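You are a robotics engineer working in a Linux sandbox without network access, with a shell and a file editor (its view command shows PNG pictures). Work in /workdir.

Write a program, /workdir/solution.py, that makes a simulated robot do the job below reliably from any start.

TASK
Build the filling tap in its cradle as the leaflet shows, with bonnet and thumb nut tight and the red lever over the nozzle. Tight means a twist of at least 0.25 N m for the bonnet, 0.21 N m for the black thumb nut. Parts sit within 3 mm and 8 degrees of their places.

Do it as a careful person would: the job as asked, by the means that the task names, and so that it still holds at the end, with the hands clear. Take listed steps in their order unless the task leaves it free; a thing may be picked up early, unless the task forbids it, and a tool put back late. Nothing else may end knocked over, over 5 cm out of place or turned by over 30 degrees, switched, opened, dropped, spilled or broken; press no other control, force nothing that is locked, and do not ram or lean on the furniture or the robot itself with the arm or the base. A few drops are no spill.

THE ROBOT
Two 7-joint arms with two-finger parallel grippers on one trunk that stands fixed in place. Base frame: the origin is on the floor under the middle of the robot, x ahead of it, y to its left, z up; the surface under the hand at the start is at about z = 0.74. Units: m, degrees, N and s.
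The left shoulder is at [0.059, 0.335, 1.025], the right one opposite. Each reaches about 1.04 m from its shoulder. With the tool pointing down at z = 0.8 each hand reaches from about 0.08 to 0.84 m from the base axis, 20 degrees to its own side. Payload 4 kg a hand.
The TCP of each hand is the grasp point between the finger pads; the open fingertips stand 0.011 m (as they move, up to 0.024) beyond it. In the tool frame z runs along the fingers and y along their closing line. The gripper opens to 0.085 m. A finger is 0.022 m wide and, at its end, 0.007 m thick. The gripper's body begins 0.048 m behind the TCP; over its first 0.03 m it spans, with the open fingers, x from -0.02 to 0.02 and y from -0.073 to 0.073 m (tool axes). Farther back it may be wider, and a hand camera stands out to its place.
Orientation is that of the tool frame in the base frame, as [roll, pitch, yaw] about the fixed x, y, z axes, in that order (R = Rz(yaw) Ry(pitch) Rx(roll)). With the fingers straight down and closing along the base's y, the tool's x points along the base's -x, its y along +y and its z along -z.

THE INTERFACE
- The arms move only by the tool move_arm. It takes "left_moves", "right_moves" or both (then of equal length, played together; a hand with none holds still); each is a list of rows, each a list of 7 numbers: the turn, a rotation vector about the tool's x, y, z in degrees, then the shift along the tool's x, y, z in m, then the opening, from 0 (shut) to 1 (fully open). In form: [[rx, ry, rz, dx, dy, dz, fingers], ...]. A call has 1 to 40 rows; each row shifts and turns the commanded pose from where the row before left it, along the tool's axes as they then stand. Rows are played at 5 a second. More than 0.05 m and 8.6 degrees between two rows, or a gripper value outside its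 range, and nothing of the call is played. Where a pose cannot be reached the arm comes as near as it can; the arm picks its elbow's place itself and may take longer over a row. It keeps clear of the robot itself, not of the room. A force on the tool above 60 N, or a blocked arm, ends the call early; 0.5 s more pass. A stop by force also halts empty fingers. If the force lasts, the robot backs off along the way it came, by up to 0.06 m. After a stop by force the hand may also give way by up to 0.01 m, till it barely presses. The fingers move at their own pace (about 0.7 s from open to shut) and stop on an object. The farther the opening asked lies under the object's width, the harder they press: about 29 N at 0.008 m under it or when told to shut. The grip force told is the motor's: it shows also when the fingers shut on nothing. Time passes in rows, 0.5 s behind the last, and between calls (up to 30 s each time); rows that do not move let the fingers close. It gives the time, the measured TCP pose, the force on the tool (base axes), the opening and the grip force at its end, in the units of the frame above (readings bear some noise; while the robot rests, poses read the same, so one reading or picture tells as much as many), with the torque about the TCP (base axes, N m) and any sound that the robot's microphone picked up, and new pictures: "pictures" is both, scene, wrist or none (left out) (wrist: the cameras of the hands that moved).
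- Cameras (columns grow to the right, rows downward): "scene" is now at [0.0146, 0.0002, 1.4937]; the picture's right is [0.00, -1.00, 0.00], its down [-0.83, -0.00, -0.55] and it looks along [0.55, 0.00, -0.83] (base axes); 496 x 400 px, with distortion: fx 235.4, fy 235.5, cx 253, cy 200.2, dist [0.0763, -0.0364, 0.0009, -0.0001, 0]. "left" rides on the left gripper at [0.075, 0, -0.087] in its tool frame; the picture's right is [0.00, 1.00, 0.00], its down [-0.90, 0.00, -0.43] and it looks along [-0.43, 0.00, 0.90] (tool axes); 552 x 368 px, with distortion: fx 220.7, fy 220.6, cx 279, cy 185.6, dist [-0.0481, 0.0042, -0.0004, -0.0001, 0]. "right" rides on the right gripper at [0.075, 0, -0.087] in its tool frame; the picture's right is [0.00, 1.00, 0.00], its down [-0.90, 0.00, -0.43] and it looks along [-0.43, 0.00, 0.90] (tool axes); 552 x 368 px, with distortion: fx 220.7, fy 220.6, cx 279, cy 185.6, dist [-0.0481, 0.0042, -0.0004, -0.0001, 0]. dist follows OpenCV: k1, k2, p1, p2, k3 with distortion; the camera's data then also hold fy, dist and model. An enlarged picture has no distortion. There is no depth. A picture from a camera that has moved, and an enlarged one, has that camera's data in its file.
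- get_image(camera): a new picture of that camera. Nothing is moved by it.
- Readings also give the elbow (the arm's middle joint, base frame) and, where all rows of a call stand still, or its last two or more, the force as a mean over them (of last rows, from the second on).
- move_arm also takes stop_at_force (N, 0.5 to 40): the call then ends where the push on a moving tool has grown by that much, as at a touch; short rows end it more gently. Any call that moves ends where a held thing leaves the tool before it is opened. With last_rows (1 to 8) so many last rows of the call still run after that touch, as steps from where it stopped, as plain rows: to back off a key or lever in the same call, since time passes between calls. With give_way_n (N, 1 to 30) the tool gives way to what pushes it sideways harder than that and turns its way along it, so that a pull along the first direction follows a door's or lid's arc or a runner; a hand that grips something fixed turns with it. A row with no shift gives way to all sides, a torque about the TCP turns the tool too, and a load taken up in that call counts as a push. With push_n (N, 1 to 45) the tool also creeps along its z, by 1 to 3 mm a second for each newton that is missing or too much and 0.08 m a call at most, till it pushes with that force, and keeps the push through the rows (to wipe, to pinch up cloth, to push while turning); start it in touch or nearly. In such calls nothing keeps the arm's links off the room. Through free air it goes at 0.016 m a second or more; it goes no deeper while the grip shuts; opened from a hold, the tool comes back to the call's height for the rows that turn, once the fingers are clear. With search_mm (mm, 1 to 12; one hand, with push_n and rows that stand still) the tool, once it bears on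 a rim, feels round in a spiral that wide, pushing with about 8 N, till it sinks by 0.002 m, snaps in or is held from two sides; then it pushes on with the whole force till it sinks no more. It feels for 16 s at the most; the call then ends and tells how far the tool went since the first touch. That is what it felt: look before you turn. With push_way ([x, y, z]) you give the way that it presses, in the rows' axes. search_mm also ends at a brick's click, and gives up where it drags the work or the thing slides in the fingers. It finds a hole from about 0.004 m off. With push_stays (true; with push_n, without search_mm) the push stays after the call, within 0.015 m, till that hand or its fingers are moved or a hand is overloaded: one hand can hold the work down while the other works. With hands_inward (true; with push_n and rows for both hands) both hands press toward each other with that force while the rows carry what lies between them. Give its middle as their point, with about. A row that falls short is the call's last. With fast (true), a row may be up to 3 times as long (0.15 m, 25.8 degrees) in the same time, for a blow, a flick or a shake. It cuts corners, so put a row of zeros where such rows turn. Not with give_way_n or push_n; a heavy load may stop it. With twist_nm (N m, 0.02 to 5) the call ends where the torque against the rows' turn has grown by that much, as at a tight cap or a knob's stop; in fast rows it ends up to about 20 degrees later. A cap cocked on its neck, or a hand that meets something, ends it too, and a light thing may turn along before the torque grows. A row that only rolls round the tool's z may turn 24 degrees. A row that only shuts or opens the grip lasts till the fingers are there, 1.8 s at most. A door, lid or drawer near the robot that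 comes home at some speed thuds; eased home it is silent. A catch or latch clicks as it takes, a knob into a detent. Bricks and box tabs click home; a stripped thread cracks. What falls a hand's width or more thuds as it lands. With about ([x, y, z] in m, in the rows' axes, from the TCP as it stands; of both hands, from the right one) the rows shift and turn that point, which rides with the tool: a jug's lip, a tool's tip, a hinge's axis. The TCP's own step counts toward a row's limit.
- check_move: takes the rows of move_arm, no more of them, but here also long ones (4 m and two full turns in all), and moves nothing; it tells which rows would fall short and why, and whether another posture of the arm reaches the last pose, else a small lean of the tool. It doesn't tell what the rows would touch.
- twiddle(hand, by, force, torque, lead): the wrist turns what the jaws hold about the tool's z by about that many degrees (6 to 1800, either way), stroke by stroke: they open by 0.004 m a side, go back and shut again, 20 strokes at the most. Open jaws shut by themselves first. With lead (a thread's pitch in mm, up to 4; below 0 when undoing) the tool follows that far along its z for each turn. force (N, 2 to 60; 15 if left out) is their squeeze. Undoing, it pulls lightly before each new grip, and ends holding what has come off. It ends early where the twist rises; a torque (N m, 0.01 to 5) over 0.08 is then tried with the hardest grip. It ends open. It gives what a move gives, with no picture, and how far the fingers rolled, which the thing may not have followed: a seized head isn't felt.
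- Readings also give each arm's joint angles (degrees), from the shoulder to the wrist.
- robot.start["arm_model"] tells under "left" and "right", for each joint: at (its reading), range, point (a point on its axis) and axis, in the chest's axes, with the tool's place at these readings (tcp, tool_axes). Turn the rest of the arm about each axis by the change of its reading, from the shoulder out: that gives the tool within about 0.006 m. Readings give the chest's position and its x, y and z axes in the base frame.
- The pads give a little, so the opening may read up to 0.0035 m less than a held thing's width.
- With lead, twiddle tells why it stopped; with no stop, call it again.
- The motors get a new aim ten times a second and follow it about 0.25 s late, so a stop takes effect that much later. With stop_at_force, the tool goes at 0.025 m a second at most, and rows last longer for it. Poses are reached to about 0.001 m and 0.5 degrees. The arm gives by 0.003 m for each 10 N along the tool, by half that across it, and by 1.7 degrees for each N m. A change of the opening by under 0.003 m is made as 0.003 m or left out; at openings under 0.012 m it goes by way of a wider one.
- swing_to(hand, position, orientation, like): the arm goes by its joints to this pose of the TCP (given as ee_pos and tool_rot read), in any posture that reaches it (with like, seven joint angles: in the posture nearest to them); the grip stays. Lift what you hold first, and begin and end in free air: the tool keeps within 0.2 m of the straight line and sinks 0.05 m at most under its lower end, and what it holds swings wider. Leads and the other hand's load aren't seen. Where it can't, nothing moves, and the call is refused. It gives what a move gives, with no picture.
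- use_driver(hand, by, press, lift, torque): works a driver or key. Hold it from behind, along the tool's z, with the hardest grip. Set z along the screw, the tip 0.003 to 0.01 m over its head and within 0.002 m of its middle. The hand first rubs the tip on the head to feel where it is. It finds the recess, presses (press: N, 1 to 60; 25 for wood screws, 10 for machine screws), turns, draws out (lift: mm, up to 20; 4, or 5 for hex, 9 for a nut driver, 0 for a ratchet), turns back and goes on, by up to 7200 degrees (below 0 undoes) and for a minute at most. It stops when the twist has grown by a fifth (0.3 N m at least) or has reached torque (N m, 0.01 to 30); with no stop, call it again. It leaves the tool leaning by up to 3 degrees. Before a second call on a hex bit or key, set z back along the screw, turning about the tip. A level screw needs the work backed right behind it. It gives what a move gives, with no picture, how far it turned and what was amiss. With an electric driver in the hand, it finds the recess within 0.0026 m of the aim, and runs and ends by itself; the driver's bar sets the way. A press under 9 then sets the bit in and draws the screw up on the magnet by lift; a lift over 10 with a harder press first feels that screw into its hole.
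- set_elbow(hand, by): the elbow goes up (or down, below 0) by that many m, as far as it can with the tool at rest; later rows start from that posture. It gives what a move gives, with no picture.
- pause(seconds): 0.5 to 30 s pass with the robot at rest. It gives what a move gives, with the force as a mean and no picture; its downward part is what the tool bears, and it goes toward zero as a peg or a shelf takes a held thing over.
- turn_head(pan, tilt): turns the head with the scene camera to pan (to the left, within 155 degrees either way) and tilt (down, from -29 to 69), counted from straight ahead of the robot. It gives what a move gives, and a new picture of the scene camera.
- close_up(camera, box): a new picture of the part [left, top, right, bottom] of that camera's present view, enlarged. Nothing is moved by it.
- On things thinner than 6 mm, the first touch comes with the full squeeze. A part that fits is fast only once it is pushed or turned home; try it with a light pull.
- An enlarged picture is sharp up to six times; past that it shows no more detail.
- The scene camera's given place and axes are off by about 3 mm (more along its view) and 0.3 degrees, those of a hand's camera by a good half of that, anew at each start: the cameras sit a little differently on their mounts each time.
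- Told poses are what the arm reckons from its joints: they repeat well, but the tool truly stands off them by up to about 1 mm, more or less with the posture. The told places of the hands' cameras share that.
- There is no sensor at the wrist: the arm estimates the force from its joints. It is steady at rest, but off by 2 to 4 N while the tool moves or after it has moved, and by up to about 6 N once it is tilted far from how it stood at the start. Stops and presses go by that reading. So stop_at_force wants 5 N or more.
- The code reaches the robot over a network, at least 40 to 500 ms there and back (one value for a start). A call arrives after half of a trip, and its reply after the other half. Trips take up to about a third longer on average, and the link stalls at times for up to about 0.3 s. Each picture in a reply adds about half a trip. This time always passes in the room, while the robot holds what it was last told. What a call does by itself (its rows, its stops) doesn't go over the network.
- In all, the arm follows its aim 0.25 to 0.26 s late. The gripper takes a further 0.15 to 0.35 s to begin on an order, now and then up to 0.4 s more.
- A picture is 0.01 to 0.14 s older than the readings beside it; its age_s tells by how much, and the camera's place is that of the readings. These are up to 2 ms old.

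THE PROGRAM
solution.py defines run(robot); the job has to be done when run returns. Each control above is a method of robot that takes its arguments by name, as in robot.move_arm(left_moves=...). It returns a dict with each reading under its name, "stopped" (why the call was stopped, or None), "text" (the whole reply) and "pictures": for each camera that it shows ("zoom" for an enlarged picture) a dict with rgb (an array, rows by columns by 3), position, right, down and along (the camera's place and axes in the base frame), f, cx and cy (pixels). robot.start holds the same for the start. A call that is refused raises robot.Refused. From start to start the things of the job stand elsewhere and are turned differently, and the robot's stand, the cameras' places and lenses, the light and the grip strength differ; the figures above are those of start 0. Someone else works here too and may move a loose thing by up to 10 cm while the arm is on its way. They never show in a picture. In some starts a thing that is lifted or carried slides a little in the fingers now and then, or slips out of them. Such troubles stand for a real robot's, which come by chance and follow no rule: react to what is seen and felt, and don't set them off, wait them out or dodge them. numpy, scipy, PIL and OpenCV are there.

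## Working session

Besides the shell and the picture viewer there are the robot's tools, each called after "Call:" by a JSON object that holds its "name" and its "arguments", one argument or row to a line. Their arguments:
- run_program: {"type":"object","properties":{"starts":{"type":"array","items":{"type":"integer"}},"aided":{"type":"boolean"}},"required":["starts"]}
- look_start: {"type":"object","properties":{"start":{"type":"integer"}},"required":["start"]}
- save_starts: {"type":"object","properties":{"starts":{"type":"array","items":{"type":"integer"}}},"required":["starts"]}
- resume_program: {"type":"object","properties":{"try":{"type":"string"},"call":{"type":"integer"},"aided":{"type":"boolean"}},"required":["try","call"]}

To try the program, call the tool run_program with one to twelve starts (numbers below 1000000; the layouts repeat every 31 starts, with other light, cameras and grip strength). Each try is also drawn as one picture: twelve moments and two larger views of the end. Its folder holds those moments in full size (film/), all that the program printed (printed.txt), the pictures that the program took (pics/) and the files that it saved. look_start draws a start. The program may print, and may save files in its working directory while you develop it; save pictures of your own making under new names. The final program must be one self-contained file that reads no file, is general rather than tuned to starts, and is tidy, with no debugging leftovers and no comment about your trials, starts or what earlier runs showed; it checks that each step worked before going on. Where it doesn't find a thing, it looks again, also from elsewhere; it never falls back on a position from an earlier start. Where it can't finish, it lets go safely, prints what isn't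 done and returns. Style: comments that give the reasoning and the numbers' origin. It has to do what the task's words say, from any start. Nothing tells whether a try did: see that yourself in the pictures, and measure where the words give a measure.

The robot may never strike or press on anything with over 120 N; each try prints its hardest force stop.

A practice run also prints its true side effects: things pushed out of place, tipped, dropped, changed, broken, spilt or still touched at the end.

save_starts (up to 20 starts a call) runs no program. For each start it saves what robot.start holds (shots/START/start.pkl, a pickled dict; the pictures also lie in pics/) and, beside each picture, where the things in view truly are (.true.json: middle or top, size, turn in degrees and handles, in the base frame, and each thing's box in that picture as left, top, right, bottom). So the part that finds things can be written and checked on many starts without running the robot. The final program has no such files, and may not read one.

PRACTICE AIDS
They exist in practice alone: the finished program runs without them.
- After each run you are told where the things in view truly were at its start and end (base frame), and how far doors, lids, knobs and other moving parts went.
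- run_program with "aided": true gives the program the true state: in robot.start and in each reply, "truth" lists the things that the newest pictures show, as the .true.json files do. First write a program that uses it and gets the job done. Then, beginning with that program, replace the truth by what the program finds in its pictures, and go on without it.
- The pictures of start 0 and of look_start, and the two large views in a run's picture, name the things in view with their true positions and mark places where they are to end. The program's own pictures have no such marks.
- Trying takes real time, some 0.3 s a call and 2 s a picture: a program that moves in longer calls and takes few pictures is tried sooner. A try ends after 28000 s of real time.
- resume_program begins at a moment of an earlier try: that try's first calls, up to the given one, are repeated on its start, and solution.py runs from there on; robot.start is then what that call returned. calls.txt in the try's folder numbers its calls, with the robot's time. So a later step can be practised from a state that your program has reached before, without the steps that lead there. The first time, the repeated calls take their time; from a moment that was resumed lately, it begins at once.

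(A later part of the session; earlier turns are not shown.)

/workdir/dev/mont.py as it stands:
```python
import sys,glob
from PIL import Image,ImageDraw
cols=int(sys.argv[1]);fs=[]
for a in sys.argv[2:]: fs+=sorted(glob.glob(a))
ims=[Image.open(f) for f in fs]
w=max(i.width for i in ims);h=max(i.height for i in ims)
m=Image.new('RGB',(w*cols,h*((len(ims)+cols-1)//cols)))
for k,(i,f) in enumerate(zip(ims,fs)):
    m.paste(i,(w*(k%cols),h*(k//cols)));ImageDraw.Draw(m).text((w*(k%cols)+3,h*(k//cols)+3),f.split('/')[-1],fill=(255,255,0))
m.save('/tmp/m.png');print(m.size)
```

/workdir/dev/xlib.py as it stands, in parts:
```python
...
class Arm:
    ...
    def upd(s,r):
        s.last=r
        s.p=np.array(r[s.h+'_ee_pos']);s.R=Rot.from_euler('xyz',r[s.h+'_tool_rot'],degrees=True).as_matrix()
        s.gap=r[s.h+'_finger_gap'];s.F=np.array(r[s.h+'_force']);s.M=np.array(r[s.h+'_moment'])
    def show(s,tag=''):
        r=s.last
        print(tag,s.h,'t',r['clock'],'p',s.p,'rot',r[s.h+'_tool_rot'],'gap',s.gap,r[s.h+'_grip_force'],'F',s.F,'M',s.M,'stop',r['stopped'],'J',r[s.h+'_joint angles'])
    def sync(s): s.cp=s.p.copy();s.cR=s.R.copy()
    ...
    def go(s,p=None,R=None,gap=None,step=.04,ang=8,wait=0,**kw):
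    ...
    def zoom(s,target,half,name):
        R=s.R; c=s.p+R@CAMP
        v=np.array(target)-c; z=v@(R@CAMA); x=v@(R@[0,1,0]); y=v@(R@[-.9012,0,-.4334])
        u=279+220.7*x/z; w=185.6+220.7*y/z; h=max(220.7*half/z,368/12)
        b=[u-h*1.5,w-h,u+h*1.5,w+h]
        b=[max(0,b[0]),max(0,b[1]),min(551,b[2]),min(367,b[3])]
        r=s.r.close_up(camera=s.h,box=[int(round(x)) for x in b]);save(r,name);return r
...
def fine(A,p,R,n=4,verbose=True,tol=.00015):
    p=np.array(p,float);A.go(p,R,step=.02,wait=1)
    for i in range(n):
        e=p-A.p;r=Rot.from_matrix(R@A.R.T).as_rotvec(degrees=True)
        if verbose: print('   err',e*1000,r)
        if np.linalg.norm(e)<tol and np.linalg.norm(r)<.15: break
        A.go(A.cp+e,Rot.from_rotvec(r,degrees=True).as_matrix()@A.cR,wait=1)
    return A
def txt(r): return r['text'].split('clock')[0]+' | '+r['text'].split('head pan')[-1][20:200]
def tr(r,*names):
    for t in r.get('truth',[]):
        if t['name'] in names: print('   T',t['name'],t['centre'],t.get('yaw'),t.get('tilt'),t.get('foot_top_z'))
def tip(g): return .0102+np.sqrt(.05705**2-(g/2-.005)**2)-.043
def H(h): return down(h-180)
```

```bash
cd /workdir
cat > dev/e10.py <<'EOF'
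def run(robot):
    A=Arm(robot,'right');s=robot.start
    C=np.array([.6614,-.0347]);B=.75
    r=A.go(gap=0,wait=1);A.show('grip')
    A.upd(robot.pause(seconds=.5));A.show('p')
    for k in range(30):
        r=robot.move_arm(right_moves=[[0,0,2,0,0,0,0],[0]*7]);A.upd(r)
        print(k,r['right_tool_rot'],A.M,A.F,A.gap,r['stopped'],r.get('sound'),r['text'].split('head pan')[1][20:100])
        if k%3==2: r=A.zoom([*C,.82],.05,f'a{k}');tr(r,'bonnet','valve casting','bonnet gasket')
        if abs(A.M[2])>1.3: break
    r=A.go(gap=.06,wait=2);A.show('open')
EOF
cat dev/xlib.py dev/e10.py > solution.py
```

```text
(no output)
```

Call:
{"name": "resume_program", "arguments": {
  "try": "012_start0",
  "call": 156,
  "aided": true
}}

```text
start 0: the program ran to its end; ended at 364 s after 13 calls; force stops 0; side effects: none; picture: runs/013_start0/film.png
truly, at the start (base frame, m): seat ring middle [0.567, 0.175, 0.766], turned -90.0 degrees; seat ring middle [0.567, 0.12, 0.766], turned -90.0 degrees; ball stem middle [0.524, -0.024, 0.8], turned -154.0 degrees; bonnet gasket middle [0.736, 0.155, 0.76], turned -90.0 degrees; stem packing middle [0.513, 0.053, 0.755], turned 12.0 degrees; gland collar middle [0.623, 0.099, 0.753], turned -84.0 degrees; lever washer middle [0.561, -0.075, 0.759], turned -90.0 degrees; red lever middle [0.561, -0.193, 0.762], turned -90.0 degrees; bonnet middle [0.679, -0.244, 0.762], turned -115.0 degrees; black thumb nut middle [0.736, -0.079, 0.756], turned 124.0 degrees; valve casting middle [0.661, -0.051, 0.796], turned -90.0 degrees; green work board middle [0.651, -0.05, 0.761], turned -90.0 degrees
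truly, at the end (base frame, m): ball stem middle [0.661, -0.034, 0.805], turned -90.0 degrees; bonnet gasket middle [0.662, -0.034, 0.798], turned -90.0 degrees; stem packing middle [0.513, 0.053, 0.755], turned 12.0 degrees; gland collar middle [0.623, 0.099, 0.753], turned -84.0 degrees; lever washer middle [0.561, -0.075, 0.759], turned -90.0 degrees; red lever middle [0.561, -0.193, 0.762], turned -90.0 degrees; bonnet middle [0.661, -0.034, 0.812], turned 79.0 degrees; black thumb nut middle [0.736, -0.079, 0.756], turned 124.0 degrees; valve casting middle [0.661, -0.05, 0.796], turned -91.0 degrees; green work board middle [0.651, -0.05, 0.761], turned -90.0 degrees; tap leaflet middle [0.922, -0.078, 0.873], turned -93.0 degrees
grip right t 351.5 p [ 0.661  -0.0338  0.8355] rot [-180.0, -0.4, -1.8] gap 0.0441 28.8 F [-0.3  0.8  1.5] M [-0.25  0.07  0.04] stop None J [26.5, 60.5, 0.9, 45.5, -0.6, 73.7, -27.7]
p right t 352.7 p [ 0.661  -0.0338  0.8355] rot [-180.0, -0.4, -1.8] gap 0.0441 28.2 F [-0.3  0.8  1.2] M [-0.26  0.07  0.05] stop None J [26.5, 60.5, 0.9, 45.5, -0.6, 73.7, -27.7]
0 [180.0, -0.4, -3.3] [-0.14 -0.02  0.39] [ 0.2 -0.9  0.8] 0.0441 None None 
1 [-180.0, -0.4, -4.7] [-0.16 -0.09  0.65] [ 0.  -0.6 -0.3] 0.0441 None None 
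2 [-180.0, -0.3, -6.4] [-0.22  0.05  0.79] [ 0.  -1.7 -0.8] 0.0441 None None 
   T bonnet gasket [0.662, -0.034, 0.798] -90.0 0 [0.796, 0.8]
   T bonnet [0.661, -0.034, 0.812] 84.0 0 [0.8, 0.825]
   T valve casting [0.661, -0.05, 0.796] -91.0 0 [0.75, 0.843]
3 [179.9, -0.3, -8.0] [-0.51  0.13  0.9 ] [-0.4 -0.5  1.2] 0.0441 None None 
4 [179.9, -0.3, -9.8] [-0.55  0.3   1.03] [-0.1 -0.8  0.3] 0.0441 None None 
5 [179.9, -0.2, -11.8] [-0.14  0.05  1.18] [-0.6 -0.6  0.6] 0.0447 None None 
   T bonnet gasket [0.662, -0.034, 0.798] -90.0 0 [0.796, 0.8]
   T bonnet [0.661, -0.034, 0.812] 81.0 0 [0.8, 0.825]
   T valve casting [0.661, -0.05, 0.796] -91.0 0 [0.75, 0.843]
6 [179.9, -0.4, -13.6] [-0.44  0.09  1.15] [-3.4 -0.4  1. ] 0.0456 None None 
7 [179.9, -0.2, -15.3] [-0.25  0.15  1.42] [-3.1 -1.   1.2] 0.0456 None None 
  (resync) 
open right t 364.3 p [ 0.6611 -0.0338  0.8354] rot [179.9, -0.2, -17.9] gap 0.0605 0.1 F [-1.   0.2  0.5] M [-0.26  0.   -0.02] stop None J [27.6, 60.7, 4.1, 45.2, -3.4, 74.1, -42.5]
```

```bash
cd /workdir; cat runs/013_start0/printed.txt | cut -c1-220
```

```text
grip right t 351.5 p [ 0.661  -0.0338  0.8355] rot [-180.0, -0.4, -1.8] gap 0.0441 28.8 F [-0.3  0.8  1.5] M [-0.25  0.07  0.04] stop None J [26.5, 60.5, 0.9, 45.5, -0.6, 73.7, -27.7]
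p right t 352.7 p [ 0.661  -0.0338  0.8355] rot [-180.0, -0.4, -1.8] gap 0.0441 28.2 F [-0.3  0.8  1.2] M [-0.26  0.07  0.05] stop None J [26.5, 60.5, 0.9, 45.5, -0.6, 73.7, -27.7]
0 [180.0, -0.4, -3.3] [-0.14 -0.02  0.39] [ 0.2 -0.9  0.8] 0.0441 None None 
1 [-180.0, -0.4, -4.7] [-0.16 -0.09  0.65] [ 0.  -0.6 -0.3] 0.0441 None None 
2 [-180.0, -0.3, -6.4] [-0.22  0.05  0.79] [ 0.  -1.7 -0.8] 0.0441 None None 
   T bonnet gasket [0.662, -0.034, 0.798] -90.0 0 [0.796, 0.8]
   T bonnet [0.661, -0.034, 0.812] 84.0 0 [0.8, 0.825]
   T valve casting [0.661, -0.05, 0.796] -91.0 0 [0.75, 0.843]
3 [179.9, -0.3, -8.0] [-0.51  0.13  0.9 ] [-0.4 -0.5  1.2] 0.0441 None None 
4 [179.9, -0.3, -9.8] [-0.55  0.3   1.03] [-0.1 -0.8  0.3] 0.0441 None None 
5 [179.9, -0.2, -11.8] [-0.14  0.05  1.18] [-0.6 -0.6  0.6] 0.0447 None None 
   T bonnet gasket [0.662, -0.034, 0.798] -90.0 0 [0.796, 0.8]
   T bonnet [0.661, -0.034, 0.812] 81.0 0 [0.8, 0.825]
   T valve casting [0.661, -0.05, 0.796] -91.0 0 [0.75, 0.843]
6 [179.9, -0.4, -13.6] [-0.44  0.09  1.15] [-3.4 -0.4  1. ] 0.0456 None None 
7 [179.9, -0.2, -15.3] [-0.25  0.15  1.42] [-3.1 -1.   1.2] 0.0456 None None 
  (resync) 
open right t 364.3 p [ 0.6611 -0.0338  0.8354] rot [179.9, -0.2, -17.9] gap 0.0605 0.1 F [-1.   0.2  0.5] M [-0.26  0.   -0.02] stop None J [27.6, 60.7, 4.1, 45.2, -3.4, 74.1, -42.5]
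```

```bash
cd /workdir
cat > dev/e11.py <<'EOF'
def run(robot):
    A=Arm(robot,'right');s=robot.start
    C=np.array([.6614,-.0342]);B=.75
    A.go([*C,.90],H(0),gap=.085,wait=3)
    r=A.zoom([*C,.83],.04,'a0')
    for nm,P,w,zt,zend in (('stem packing',[.513,.053],.0195,.004,.0675),('gland collar',[.623,.099],.0256,.002,.0775)):
        P=np.array(P)
        A.go([*P,.90],H(0),gap=w+.02)
        A.go([*P,.80],H(0))
        fine(A,[*P,B+zt+tip(w)],H(0),n=1)
        r=A.zoom([*P,.755],.03,nm[:3]+'0');tr(r,nm)
        r=A.go(gap=0,wait=1);A.show('grip')
        A.go([*P,.90],step=.02);A.show('lift')
        fine(A,[*C,B+.109+zt+tip(w)],H(0),n=2)
        r=A.zoom([*C,.86],.03,nm[:3]+'1');tr(r,nm,'ball stem')
        r=A.go([*C,B+max(zend+zt,.076)+tip(w)],step=.003,stop_at_force=7);A.show('down');print(txt(r))
        r=A.zoom([*C,.835],.03,nm[:3]+'2');tr(r,nm,'ball stem')
        r=A.go(gap=w+.015,wait=2);A.show('open')
        A.go([*C,.90])
        r=A.zoom([*C,.835],.03,nm[:3]+'3');tr(r,nm,'ball stem')
EOF
cat dev/xlib.py dev/e11.py > solution.py
```

```text
(no output)
```

Call:
{"name": "resume_program", "arguments": {
  "try": "012_start0",
  "call": 156,
  "aided": true
}}

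```text
start 0: the program ran to its end; ended at 396 s after 34 calls; force stops 0; side effects: none; picture: runs/014_start0/film.png
truly, at the start (base frame, m): seat ring middle [0.567, 0.175, 0.766], turned -90.0 degrees; seat ring middle [0.567, 0.12, 0.766], turned -90.0 degrees; ball stem middle [0.524, -0.024, 0.8], turned -154.0 degrees; bonnet gasket middle [0.736, 0.155, 0.76], turned -90.0 degrees; stem packing middle [0.513, 0.053, 0.755], turned 12.0 degrees; gland collar middle [0.623, 0.099, 0.753], turned -84.0 degrees; lever washer middle [0.561, -0.075, 0.759], turned -90.0 degrees; red lever middle [0.561, -0.193, 0.762], turned -90.0 degrees; bonnet middle [0.679, -0.244, 0.762], turned -115.0 degrees; black thumb nut middle [0.736, -0.079, 0.756], turned 124.0 degrees; valve casting middle [0.661, -0.051, 0.796], turned -90.0 degrees; green work board middle [0.651, -0.05, 0.761], turned -90.0 degrees
truly, at the end (base frame, m): ball stem middle [0.661, -0.034, 0.805], turned -89.0 degrees; bonnet gasket middle [0.662, -0.034, 0.798], turned -89.0 degrees; stem packing middle [0.661, -0.034, 0.822], turned 15.0 degrees; gland collar middle [0.661, -0.034, 0.83], turned -81.0 degrees; lever washer middle [0.561, -0.075, 0.759], turned -90.0 degrees; red lever middle [0.561, -0.193, 0.762], turned -90.0 degrees; bonnet middle [0.661, -0.034, 0.812], turned 88.0 degrees; black thumb nut middle [0.736, -0.079, 0.756], turned 124.0 degrees; valve casting middle [0.661, -0.05, 0.796], turned -89.0 degrees; green work board middle [0.651, -0.05, 0.761], turned -90.0 degrees; tap leaflet middle [0.922, -0.078, 0.873], turned -93.0 degrees
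81] rot [179.6, 0.0, -0.2] gap 0.0195 28.6 F [-1.3  0.2  1.4] M [-0.29  0.09  0.04] stop None J [40.6, 53.9, 0.6, 72.1, -0.2, 54.2, -40.3]
lift right t 361.4 p [0.5129 0.0536 0.8997] rot [179.6, 0.0, -0.2] gap 0.0195 28.5 F [-1.4  0.1  0.3] M [-0.19 -0.08  0.09] stop None J [40.6, 45.5, 0.6, 65.0, -0.2, 69.7, -40.3]
   err [ 0.3     0.3    -0.5481] [0.0002 0.1    0.2   ]
   err [-0.1     0.1     0.3519] [0.0002 0.1    0.2   ]
   T ball stem [0.661, -0.034, 0.805] -89.0 0 [0.755, 0.856]
   T stem packing [0.662, -0.035, 0.865] 13.0 0 [0.86, 0.87]
down right t 370.1 p [ 0.6617 -0.0336  0.8511] rot [180.0, -0.1, 0.3] gap 0.0195 28.8 F [-0.7  0.1  0.6] M [-0.23  0.01 -0.02] stop None J [26.4, 60.1, 0.7, 43.5, -0.6, 76.4, -25.5]
 | 
   T ball stem [0.661, -0.034, 0.805] -89.0 0 [0.755, 0.856]
   T stem packing [0.662, -0.034, 0.828] 13.0 0 [0.823, 0.833]
open right t 372.3 p [ 0.6617 -0.0336  0.8513] rot [180.0, 0.4, 0.3] gap 0.0344 0.1 F [-0.3 -0.1  1.1] M [-0.08  0.09 -0.02] stop None J [26.2, 60.6, 0.7, 42.5, -0.8, 77.4, -25.4]
   T ball stem [0.661, -0.034, 0.805] -89.0 0 [0.755, 0.856]
   T stem packing [0.661, -0.034, 0.822] 15.0 0 [0.817, 0.827]
   err [-0.5     0.2    -0.9857] [-0.0002 -0.1     0.2   ]
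   T gland collar [0.623, 0.099, 0.753] -84.0 0 [0.75, 0.757]
grip right t 381.6 p [0.623  0.0999 0.7756] rot [179.9, -0.2, -0.2] gap 0.0256 28.5 F [-1.4  0.7  0. ] M [-0.37 -0.04  0.07] stop None J [37.7, 72.2, 1.5, 30.2, -1.3, 77.5, -37.1]
lift right t 383.7 p [0.6236 0.0997 0.9009] rot [179.9, -0.2, -0.2] gap 0.0256 29.0 F [-0.5 -1.6 -0.3] M [0.04 0.01 0.01] stop None J [37.4, 70.7, 1.8, 10.9, -1.6, 98.4, -37.3]
   err [-0.2    -0.5    -1.3857] [0.1003 0.1998 0.2002]
   err [ 0.8    -0.8     0.4143] [ 0.0995 -0.3002  0.1997]
   T ball stem [0.661, -0.034, 0.805] -89.0 0 [0.755, 0.856]
   T gland collar [0.662, -0.035, 0.862] -83.0 0 [0.859, 0.866]
down right t 391.7 p [ 0.6602 -0.0336  0.854 ] rot [179.9, -0.2, 0.3] gap 0.0256 28.8 F [-0.3 -0.7  1.2] M [-0.3   0.07 -0.01] stop None J [26.5, 59.7, 1.0, 43.9, -0.7, 76.3, -25.6]
 | 
   T ball stem [0.661, -0.034, 0.806] -89.0 0 [0.755, 0.856]
   T gland collar [0.661, -0.034, 0.832] -83.0 0 [0.829, 0.836]
open right t 394.0 p [ 0.6605 -0.0336  0.8544] rot [179.9, -0.2, 0.3] gap 0.0407 0.0 F [-0.4 -0.7  1.5] M [-0.29  0.06 -0.01] stop None J [26.5, 59.6, 1.0, 43.9, -0.7, 76.3, -25.6]
   T ball stem [0.661, -0.034, 0.805] -89.0 0 [0.755, 0.856]
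   T gland collar [0.661, -0.034, 0.83] -81.0 0 [0.827, 0.833]
```

```bash
cd /workdir; python3 dev/mont.py 4 'runs/014_start0/x_ste*_zoom.png' 'runs/014_start0/x_gla*_zoom.png'; tail -3 runs/014_start0/calls.txt
```

```text
(2208, 744)
188 394.0 s move_arm
189 395.1 s move_arm
190 395.4 s close_up
```

View /tmp/m.png

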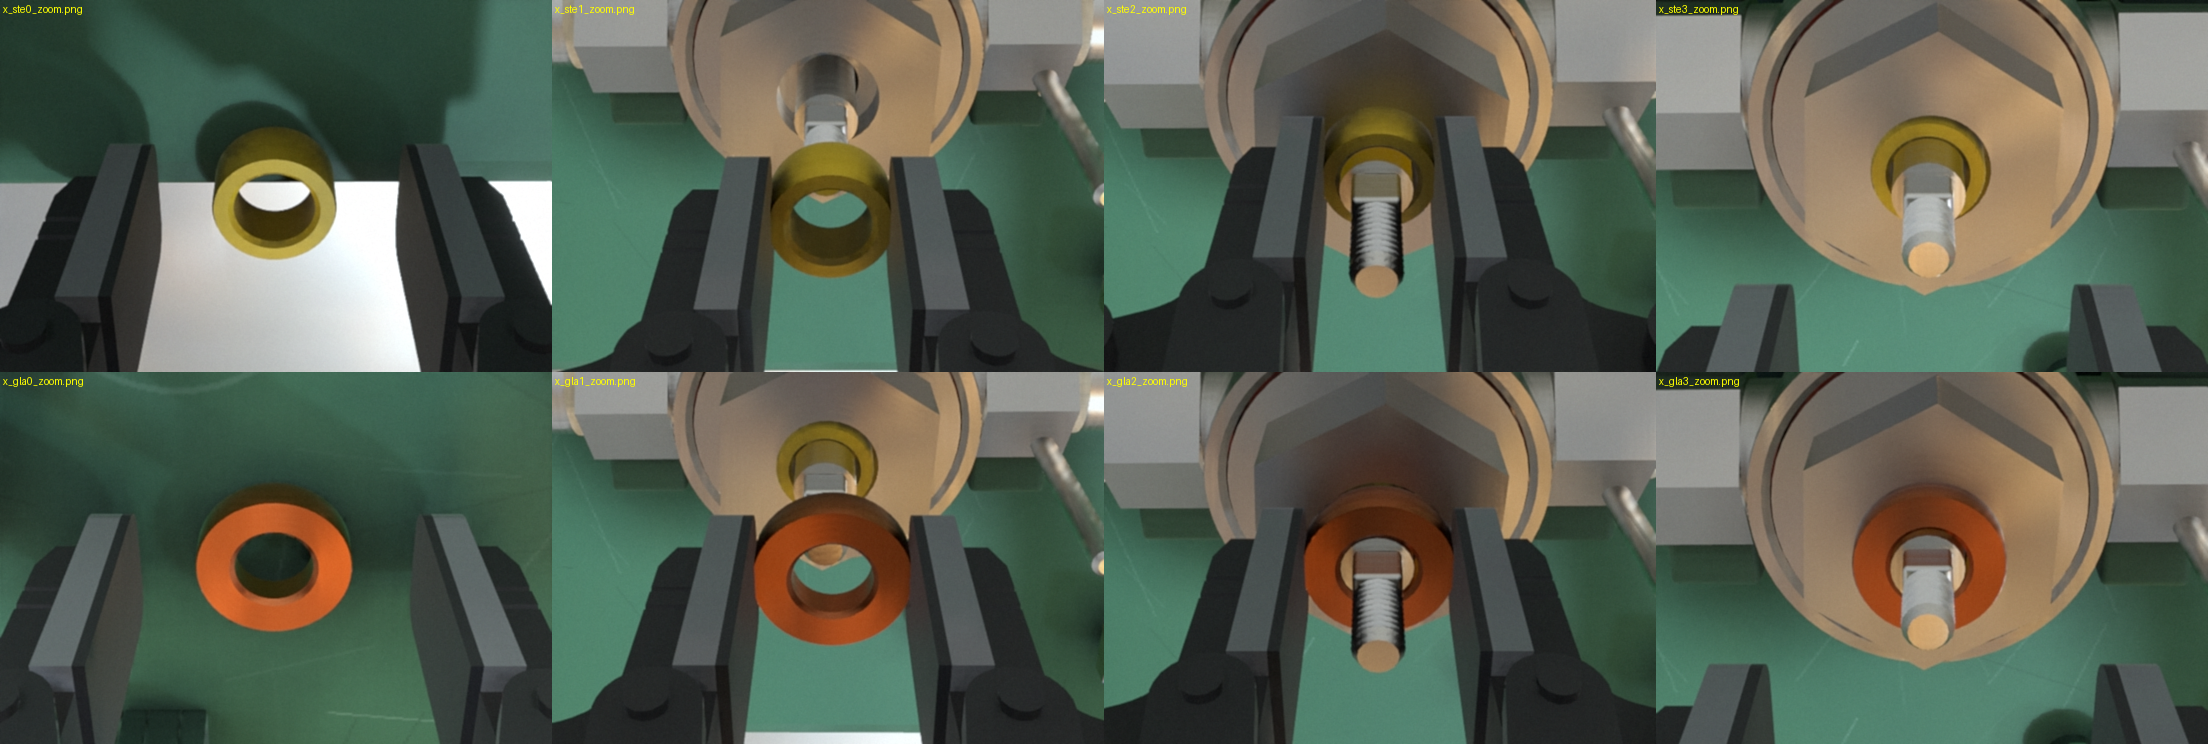

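```bash
cd /workdir
cat > dev/e12.py <<'EOF'
def run(robot):
    A=Arm(robot,'right');s=robot.start
    C=np.array([.6611,-.0339]);B=.75
    P=np.array([.561,-.137]);w=.022;zt=.010
    A.go([*P,.90],H(90),gap=w+.02)
    A.go([P[0],P[1]-.05,.84],H(90))
    r=A.zoom([P[0],P[1]-.05,.765],.06,'l0');tr(r,'red lever')
    A.go([*P,.82],H(90))
    r=A.zoom([*P,.765],.03,'l1');tr(r,'red lever')
    fine(A,[*P,B+zt+tip(w)],H(90),n=1)
    r=A.go(gap=0,wait=1);A.show('grip')
    r=A.zoom([*P,.765],.03,'l2');tr(r,'red lever')
    A.go([*P,.90],step=.02);A.show('lift')
    fine(A,[*C,B+.109+.002+tip(w)],H(93),n=2)
    r=A.zoom([*C,.86],.03,'l3');tr(r,'red lever','ball stem')
    r=A.go([*C,B+.085+.002+tip(w)],step=.002,stop_at_force=7);A.show('down');print(txt(r))
    r=A.zoom([*C,.84],.03,'l4');tr(r,'red lever','ball stem')
    r=A.go(gap=w+.015,wait=2);A.show('open')
    A.go([*C,.90])
    r=A.zoom([*C,.84],.03,'l5');tr(r,'red lever','ball stem')
    r=A.zoom([C[0],C[1]-.04,.84],.07,'l6')
    nm,P,w,zt='lever washer',np.array([.561,-.075]),.0215,.007
    A.go([*P,.90],H(90),gap=w+.02)
    A.go([*P,.80])
    fine(A,[*P,B+zt+tip(w)],H(90),n=1)
    r=A.zoom([*P,.76],.03,nm[:3]+'0');tr(r,nm)
    r=A.go(gap=0,wait=1);A.show('grip')
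    A.go([*P,.90],step=.02);A.show('lift')
    fine(A,[*C,B+.109+tip(w)],H(90),n=2)
    r=A.zoom([*C,.86],.03,nm[:3]+'1');tr(r,nm,'ball stem')
    r=A.go([*C,B+.096+tip(w)],step=.003,stop_at_force=7);A.show('down');print(txt(r))
    r=A.zoom([*C,.845],.03,nm[:3]+'2');tr(r,nm,'ball stem')
    r=A.go(gap=w+.015,wait=2);A.show('open')
    A.go([*C,.90])
    r=A.zoom([*C,.845],.03,nm[:3]+'3');tr(r,nm,'ball stem','red lever')
EOF
cat dev/xlib.py dev/e12.py > solution.py
```

```text
(no output)
```

Call:
{"name": "resume_program", "arguments": {
  "try": "014_start0",
  "call": 190,
  "aided": true
}}

```text
start 0: the program ran to its end; ended at 439 s after 36 calls; force stops 0; side effects: none; picture: runs/015_start0/film.png
truly, at the start (base frame, m): seat ring middle [0.567, 0.175, 0.766], turned -90.0 degrees; seat ring middle [0.567, 0.12, 0.766], turned -90.0 degrees; ball stem middle [0.524, -0.024, 0.8], turned -154.0 degrees; bonnet gasket middle [0.736, 0.155, 0.76], turned -90.0 degrees; stem packing middle [0.513, 0.053, 0.755], turned 12.0 degrees; gland collar middle [0.623, 0.099, 0.753], turned -84.0 degrees; lever washer middle [0.561, -0.075, 0.759], turned -90.0 degrees; red lever middle [0.561, -0.193, 0.762], turned -90.0 degrees; bonnet middle [0.679, -0.244, 0.762], turned -115.0 degrees; black thumb nut middle [0.736, -0.079, 0.756], turned 124.0 degrees; valve casting middle [0.661, -0.051, 0.796], turned -90.0 degrees; green work board middle [0.651, -0.05, 0.761], turned -90.0 degrees
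truly, at the end (base frame, m): ball stem middle [0.661, -0.035, 0.806], turned -90.0 degrees; bonnet gasket middle [0.662, -0.034, 0.798], turned -89.0 degrees; stem packing middle [0.661, -0.035, 0.822], turned 15.0 degrees; gland collar middle [0.661, -0.035, 0.83], turned -81.0 degrees; lever washer middle [0.662, -0.035, 0.857], turned -90.0 degrees; red lever middle [0.663, -0.089, 0.84], turned -88.0 degrees; bonnet middle [0.661, -0.034, 0.812], turned 88.0 degrees; black thumb nut middle [0.736, -0.079, 0.756], turned 124.0 degrees; valve casting middle [0.661, -0.05, 0.796], turned -89.0 degrees; green work board middle [0.651, -0.05, 0.761], turned -90.0 degrees; tap leaflet middle [0.922, -0.078, 0.873], turned -93.0 degrees
(right hand): the force on the tool changed by as much as was asked; the commanded pose now lies on the row's line, as far along as the tool got J [20.6, 60.6, -18.9, 39.0, 16.5, 82.4, 60.5]
 | stopped in row 6 (right hand): the force on the tool changed by as much as was asked; the commanded pose now lies on the row's line, as far along as the tool got
   T ball stem [0.661, -0.034, 0.805] -89.0 0 [0.755, 0.856]
   T red lever [0.665, -0.09, 0.86] -87.0 0 [0.856, 0.864]
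open right t 417.4 p [ 0.662  -0.0343  0.8824] rot [-179.7, 0.1, 93.0] gap 0.0372 0.0 F [-2.   0.1  0.4] M [-0.23 -0.21  0.1 ] stop None J [20.6, 60.6, -18.9, 39.1, 16.4, 82.4, 60.5]
   T ball stem [0.661, -0.035, 0.806] -90.0 1 [0.755, 0.856]
   T red lever [0.665, -0.089, 0.838] -86.0 19 [0.813, 0.863]
   err [0.6    0.1    0.0595] [ 0.1     0.0002 -0.2   ]
   T lever washer [0.561, -0.075, 0.759] -90.0 0 [0.758, 0.761]
grip right t 426.0 p [ 0.5615 -0.0745  0.7812] rot [-180.0, -0.3, 89.7] gap 0.0221 28.2 F [-1.7  0.1  2.1] M [-0.2   0.03  0.02] stop None J [17.1, 51.8, -17.7, 79.9, 17.6, 50.9, 50.1]
lift right t 427.9 p [ 0.5608 -0.0752  0.9003] rot [-180.0, -0.3, 89.7] gap 0.0221 28.6 F [-2.  -0.6  0.1] M [-0.12 -0.2   0.  ] stop None J [16.0, 42.9, -20.3, 73.4, 14.7, 66.1, 52.5]
   err [-0.1    -0.4    -0.1405] [-0.  0.  0.]
   err [ 0.     -0.2    -0.1405] [-0.1  0.   0. ]
   T ball stem [0.661, -0.035, 0.806] -90.0 1 [0.755, 0.856]
   T lever washer [0.661, -0.035, 0.861] -90.0 10 [0.858, 0.865]
  (resync) 
down right t 434.5 p [ 0.6612 -0.0336  0.8797] rot [180.0, 0.0, 90.0] gap 0.0221 28.4 F [-1.3 -0.4  1.4] M [0.02 0.   0.1 ] stop stopped in row 5 (right hand): the force on the tool changed by as much as was asked; the commanded pose now lies on the row's line, as far along as the tool got J [20.7, 60.2, -18.2, 40.3, 15.9, 81.1, 57.5]
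 | stopped in row 5 (right hand): the force on the tool changed by as much as was asked; the commanded pose now lies on the row's line, as far along as the tool got
   T ball stem [0.661, -0.035, 0.806] -90.0 1 [0.755, 0.856]
   T lever washer [0.661, -0.034, 0.858] -90.0 9 [0.855, 0.861]
open right t 437.2 p [ 0.6611 -0.0336  0.8797] rot [180.0, 0.0, 90.0] gap 0.0372 0.1 F [-1.  -0.7  0.6] M [0.02 0.02 0.11] stop None J [20.7, 60.2, -18.2, 40.4, 15.9, 81.1, 57.5]
   T ball stem [0.661, -0.035, 0.806] -90.0 1 [0.755, 0.856]
   T lever washer [0.662, -0.035, 0.857] -90.0 12 [0.853, 0.861]
   T red lever [0.663, -0.089, 0.84] -88.0 12 [0.822, 0.858]
```

```bash
cd /workdir; python3 dev/mont.py 4 'runs/015_start0/x_l*_zoom.png'; tail -3 runs/015_start0/calls.txt; head -12 runs/015_start0/printed.txt | cut -c1-200
```

```text
(2208, 1116)
224 437.2 s move_arm
225 438.3 s move_arm
226 438.5 s close_up
   T red lever [0.561, -0.193, 0.762] -90.0 0 [0.758, 0.766]
   T red lever [0.561, -0.193, 0.762] -90.0 0 [0.758, 0.766]
   err [-0.1    -1.4     1.1336] [-0.1999 -0.1002 -0.1002]
grip right t 405.8 p [ 0.561  -0.1368  0.7846] rot [-179.9, -0.2, 89.6] gap 0.0221 29.0 F [-1.9 -0.5  1. ] M [-0.15 -0.12 -0.02] stop None J [10.6, 49.0, -17.8, 85.8, 17.9, 48.1, 54.9]
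   T red lever [0.561, -0.193, 0.762] -90.0 0 [0.758, 0.766]
lift right t 408.2 p [ 0.561  -0.136   0.8996] rot [-179.9, -0.2, 89.6] gap 0.0221 28.5 F [ 0.  -0.5 -0.4] M [-0.14  0.12  0.12] stop None J [9.2, 40.1, -20.8, 79.2, 14.5, 63.4, 57.6]
   err [ 0.1    -0.9     0.4336] [-0.205   0.0894  0.0002]
   err [ 0.2    -0.7     0.2336] [-0.205   0.0894  0.0002]
   T ball stem [0.661, -0.034, 0.805] -89.0 0 [0.755, 0.856]
   T red lever [0.665, -0.091, 0.863] -87.0 1 [0.858, 0.867]
  (resync) 
down right t 415.2 p [ 0.662  -0.0343  0.8825] rot [-179.7, 0.1, 93.0] gap 0.0221 29.1 F [-1.9 -0.1  1. ] M [-0.21 -0.2   0.1 ] stop stopped in row 6 (right hand): the force on the tool changed by as 
```

View /tmp/m.png

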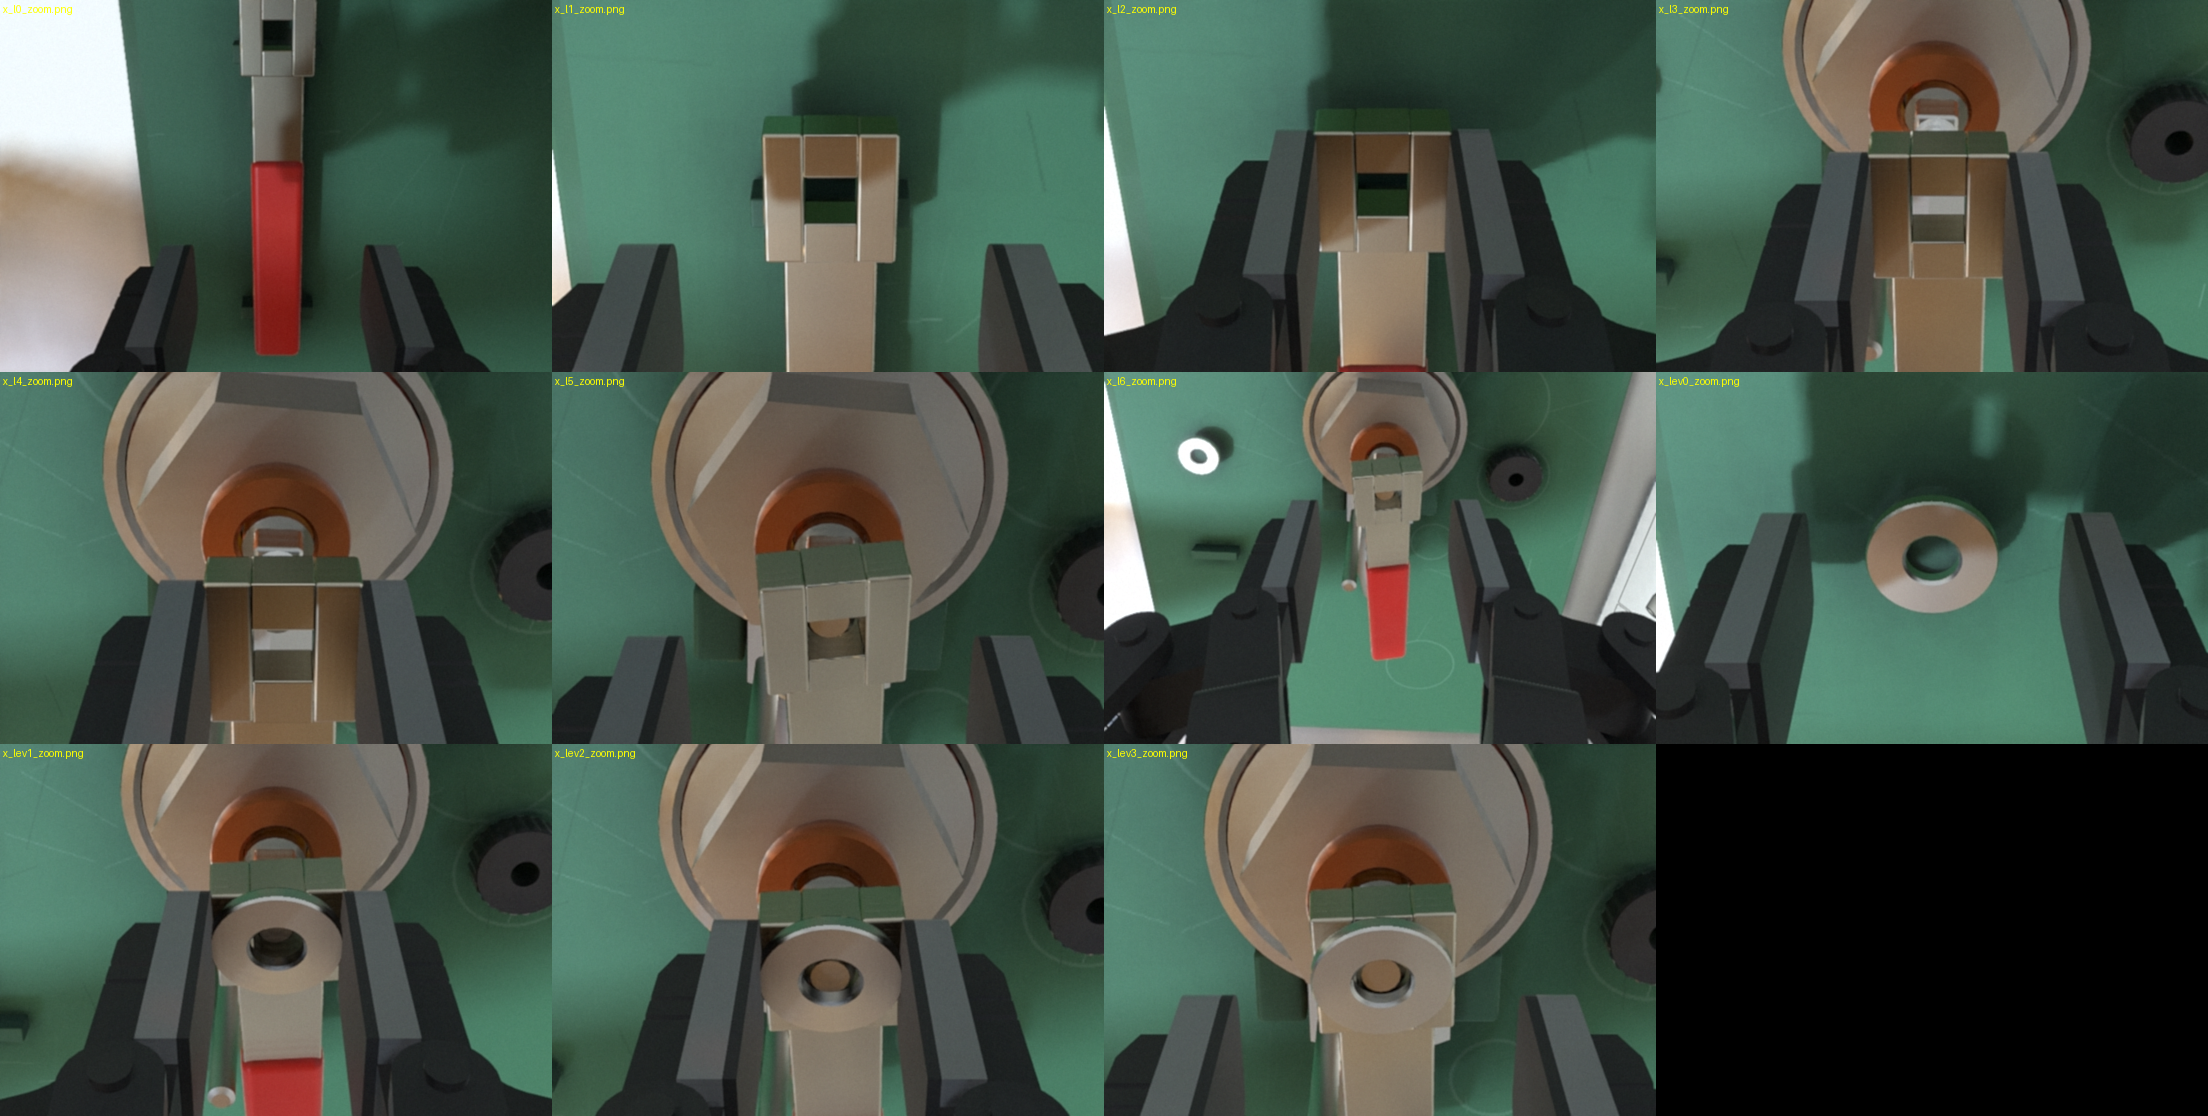

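```bash
cd /workdir; cat > dev/e13.py <<'EOF'
def run(robot):
    A=Arm(robot,'right');s=robot.start
    C=np.array([.6611,-.0339]);B=.75
    P=np.array([.561,-.137]);w=.022;zt=.010
    A.g=0
    A.go([*C,B+.108+.002+tip(w)],H(92),wait=1);A.show('above')
    for k in range(4):
        r=robot.move_arm(right_moves=[[0]*7]*5,push_n=10);A.upd(r);A.show('push');print(txt(r),'bottom',(A.p[2]-B-.002-tip(w))*1000)
        r=A.zoom([*C,.85],.03,f'l3{k}');tr(r,'red lever','ball stem')
    rows=[[0,0,a,0,0,0,0] for a in (1.5,1.5,-1.5,-1.5,-1.5,-1.5,1.5,1.5)]
    r=robot.move_arm(right_moves=rows,push_n=10);A.upd(r);A.show('wig');print(txt(r),'bottom',(A.p[2]-B-.002-tip(w))*1000)
    r=A.zoom([*C,.84],.03,'l4');tr(r,'red lever','ball stem')
    A.sync()
    r=A.go(gap=w+.015,wait=2);A.show('open')
    A.go([*C,.90])
    r=A.zoom([*C,.84],.03,'l5');tr(r,'red lever','ball stem')
    r=A.zoom([C[0],C[1]-.04,.84],.07,'l6')
EOF
cat dev/xlib.py dev/e13.py > solution.py; sed -n 190,208p runs/015_start0/calls.txt
```

```text
190 395.4 s close_up
191 398.6 s move_arm
192 399.7 s move_arm
193 399.9 s close_up
194 401.2 s move_arm
195 401.5 s close_up
196 403.0 s move_arm
197 404.1 s move_arm
198 405.8 s move_arm
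199 406.1 s close_up
200 408.2 s move_arm
201 410.7 s move_arm
202 411.8 s move_arm
203 412.9 s move_arm
204 413.1 s close_up
205 415.2 s move_arm
206 415.4 s close_up
207 417.4 s move_arm
208 418.3 s move_arm
```

```bash
cd /workdir; sed -i "s/    A.go(\[\*C,B+.108+.002+tip(w)\],H(92),wait=1);A.show('above')/    A.show('above')/" dev/e13.py; cat dev/xlib.py dev/e13.py > solution.py
```

```text
(no output)
```

Call:
{"name": "resume_program", "arguments": {
  "try": "015_start0",
  "call": 206,
  "aided": true
}}

```text
start 0: the program ran to its end; ended at 431 s after 14 calls; force stops 0; side effects: none; picture: runs/016_start0/film.png
truly, at the start (base frame, m): seat ring middle [0.567, 0.175, 0.766], turned -90.0 degrees; seat ring middle [0.567, 0.12, 0.766], turned -90.0 degrees; ball stem middle [0.524, -0.024, 0.8], turned -154.0 degrees; bonnet gasket middle [0.736, 0.155, 0.76], turned -90.0 degrees; stem packing middle [0.513, 0.053, 0.755], turned 12.0 degrees; gland collar middle [0.623, 0.099, 0.753], turned -84.0 degrees; lever washer middle [0.561, -0.075, 0.759], turned -90.0 degrees; red lever middle [0.561, -0.193, 0.762], turned -90.0 degrees; bonnet middle [0.679, -0.244, 0.762], turned -115.0 degrees; black thumb nut middle [0.736, -0.079, 0.756], turned 124.0 degrees; valve casting middle [0.661, -0.051, 0.796], turned -90.0 degrees; green work board middle [0.651, -0.05, 0.761], turned -90.0 degrees
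truly, at the end (base frame, m): ball stem middle [0.661, -0.035, 0.806], turned -86.0 degrees; bonnet gasket middle [0.662, -0.034, 0.798], turned -89.0 degrees; gland collar middle [0.661, -0.035, 0.83], turned -82.0 degrees; lever washer middle [0.561, -0.075, 0.759], turned -90.0 degrees; red lever middle [0.665, -0.09, 0.832], turned -86.0 degrees; bonnet middle [0.661, -0.034, 0.812], turned 88.0 degrees; black thumb nut middle [0.736, -0.079, 0.756], turned 124.0 degrees; valve casting middle [0.661, -0.05, 0.796], turned -89.0 degrees; green work board middle [0.651, -0.05, 0.761], turned -90.0 degrees; tap leaflet middle [0.922, -0.078, 0.873], turned -93.0 degrees
above right t 415.4 p [ 0.6619 -0.0344  0.8824] rot [-179.7, 0.1, 93.0] gap 0.0221 28.6 F [-2.  0.  1.] M [-0.22 -0.19  0.1 ] stop None J [20.6, 60.6, -18.9, 39.0, 16.5, 82.4, 60.5]
push right t 417.2 p [ 0.662  -0.0344  0.8823] rot [179.9, -0.1, 92.9] gap 0.0221 28.9 F [-2.6 -1.1  9. ] M [-0.22 -0.09  0.09] stop None J [20.5, 60.3, -18.9, 39.8, 16.5, 81.6, 60.4]
 |  bottom 106.36639003201009
   T ball stem [0.661, -0.034, 0.805] -89.0 0 [0.755, 0.856]
   T red lever [0.665, -0.09, 0.86] -87.0 0 [0.856, 0.864]
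push right t 419.4 p [ 0.6615 -0.0335  0.8613] rot [-179.8, 0.0, 93.0] gap 0.0221 29.2 F [-2.1 -0.5  4.6] M [-0.07  0.08 -0.03] stop None J [20.4, 61.3, -18.8, 41.4, 16.6, 79.2, 60.1]
 |  bottom 85.36639003201007
   T ball stem [0.662, -0.034, 0.805] -89.0 0 [0.755, 0.856]
   T red lever [0.665, -0.089, 0.839] -87.0 0 [0.835, 0.843]
push right t 421.6 p [ 0.6615 -0.0335  0.8612] rot [-179.8, -0.2, 93.0] gap 0.0221 28.7 F [-3.6 -1.1  9.6] M [-0.03  0.2  -0.03] stop None J [20.3, 61.3, -18.8, 41.6, 16.5, 79.0, 60.1]
 |  bottom 85.2663900320101
   T ball stem [0.662, -0.034, 0.805] -89.0 0 [0.755, 0.856]
   T red lever [0.665, -0.089, 0.839] -87.0 0 [0.835, 0.843]
push right t 423.7 p [ 0.6616 -0.0335  0.8612] rot [-179.8, -0.2, 93.0] gap 0.0221 28.9 F [-3.5 -0.8  9.5] M [-0.07  0.18 -0.03] stop None J [20.3, 61.3, -18.8, 41.5, 16.5, 79.1, 60.1]
 |  bottom 85.2663900320101
   T ball stem [0.662, -0.034, 0.805] -89.0 0 [0.755, 0.856]
   T red lever [0.665, -0.089, 0.839] -87.0 0 [0.835, 0.843]
wig right t 426.4 p [ 0.6617 -0.0335  0.8612] rot [180.0, -0.1, 93.3] gap 0.0221 29.2 F [-3.4 -1.3 10. ] M [-0.13  0.18  0.  ] stop None J [20.3, 61.2, -18.8, 41.7, 16.6, 78.9, 60.4]
 |  bottom 85.2663900320101
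   T ball stem [0.662, -0.034, 0.805] -87.0 0 [0.755, 0.856]
   T red lever [0.665, -0.089, 0.839] -87.0 0 [0.835, 0.843]
open right t 429.0 p [ 0.6618 -0.0336  0.8612] rot [-179.8, 0.0, 93.2] gap 0.0372 0.1 F [-0.9 -0.6  0.5] M [-0.14 -0.03 -0.02] stop None J [20.4, 61.3, -18.7, 41.4, 16.6, 79.2, 60.3]
  (resync) 
   T ball stem [0.661, -0.035, 0.806] -86.0 1 [0.755, 0.856]
   T red lever [0.665, -0.09, 0.832] -86.0 8 [0.819, 0.845]
```

```bash
cd /workdir; python3 dev/mont.py 4 'runs/016_start0/x_l*_zoom.png'; tail -3 runs/016_start0/calls.txt; cat runs/016_start0/printed.txt | cut -c1-250
```

```text
(2208, 744)
218 429.9 s move_arm
219 430.2 s close_up
220 430.6 s close_up
above right t 415.4 p [ 0.6619 -0.0344  0.8824] rot [-179.7, 0.1, 93.0] gap 0.0221 28.6 F [-2.  0.  1.] M [-0.22 -0.19  0.1 ] stop None J [20.6, 60.6, -18.9, 39.0, 16.5, 82.4, 60.5]
push right t 417.2 p [ 0.662  -0.0344  0.8823] rot [179.9, -0.1, 92.9] gap 0.0221 28.9 F [-2.6 -1.1  9. ] M [-0.22 -0.09  0.09] stop None J [20.5, 60.3, -18.9, 39.8, 16.5, 81.6, 60.4]
 |  bottom 106.36639003201009
   T ball stem [0.661, -0.034, 0.805] -89.0 0 [0.755, 0.856]
   T red lever [0.665, -0.09, 0.86] -87.0 0 [0.856, 0.864]
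push right t 419.4 p [ 0.6615 -0.0335  0.8613] rot [-179.8, 0.0, 93.0] gap 0.0221 29.2 F [-2.1 -0.5  4.6] M [-0.07  0.08 -0.03] stop None J [20.4, 61.3, -18.8, 41.4, 16.6, 79.2, 60.1]
 |  bottom 85.36639003201007
   T ball stem [0.662, -0.034, 0.805] -89.0 0 [0.755, 0.856]
   T red lever [0.665, -0.089, 0.839] -87.0 0 [0.835, 0.843]
push right t 421.6 p [ 0.6615 -0.0335  0.8612] rot [-179.8, -0.2, 93.0] gap 0.0221 28.7 F [-3.6 -1.1  9.6] M [-0.03  0.2  -0.03] stop None J [20.3, 61.3, -18.8, 41.6, 16.5, 79.0, 60.1]
 |  bottom 85.2663900320101
   T ball stem [0.662, -0.034, 0.805] -89.0 0 [0.755, 0.856]
   T red lever [0.665, -0.089, 0.839] -87.0 0 [0.835, 0.843]
push right t 423.7 p [ 0.6616 -0.0335  0.8612] rot [-179.8, -0.2, 93.0] gap 0.0221 28.9 F [-3.5 -0.8  9.5] M [-0.07  0.18 -0.03] stop None J [20.3, 61.3, -18.8, 41.5, 16.5, 79.1, 60.1]
 |  bottom 85.2663900320101
   T ball stem [0.662, -0.034, 0.805] -89.0 0 [0.755, 0.856]
   T red lever [0.665, -0.089, 0.839] -87.0 0 [0.835, 0.843]
wig right t 426.4 p [ 0.6617 -0.0335  0.8612] rot [180.0, -0.1, 93.3] gap 0.0221 29.2 F [-3.4 -1.3 10. ] M [-0.13  0.18  0.  ] stop None J [20.3, 61.2, -18.8, 41.7, 16.6, 78.9, 60.4]
 |  bottom 85.2663900320101
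   T ball stem [0.662, -0.034, 0.805] -87.0 0 [0.755, 0.856]
   T red lever [0.665, -0.089, 0.839] -87.0 0 [0.835, 0.843]
open right t 429.0 p [ 0.6618 -0.0336  0.8612] rot [-179.8, 0.0, 93.2] gap 0.0372 0.1 F [-0.9 -0.6  0.5] M [-0.14 -0.03 -0.02] stop None J [20.4, 61.3, -18.7, 41.4, 16.6, 79.2, 60.3]
  (resync) 
   T ball stem [0.661, -0.035, 0.806] -86.0 1 [0.755, 0.856]
   T red lever [0.665, -0.09, 0.832] -86.0 8 [0.819, 0.845]
```

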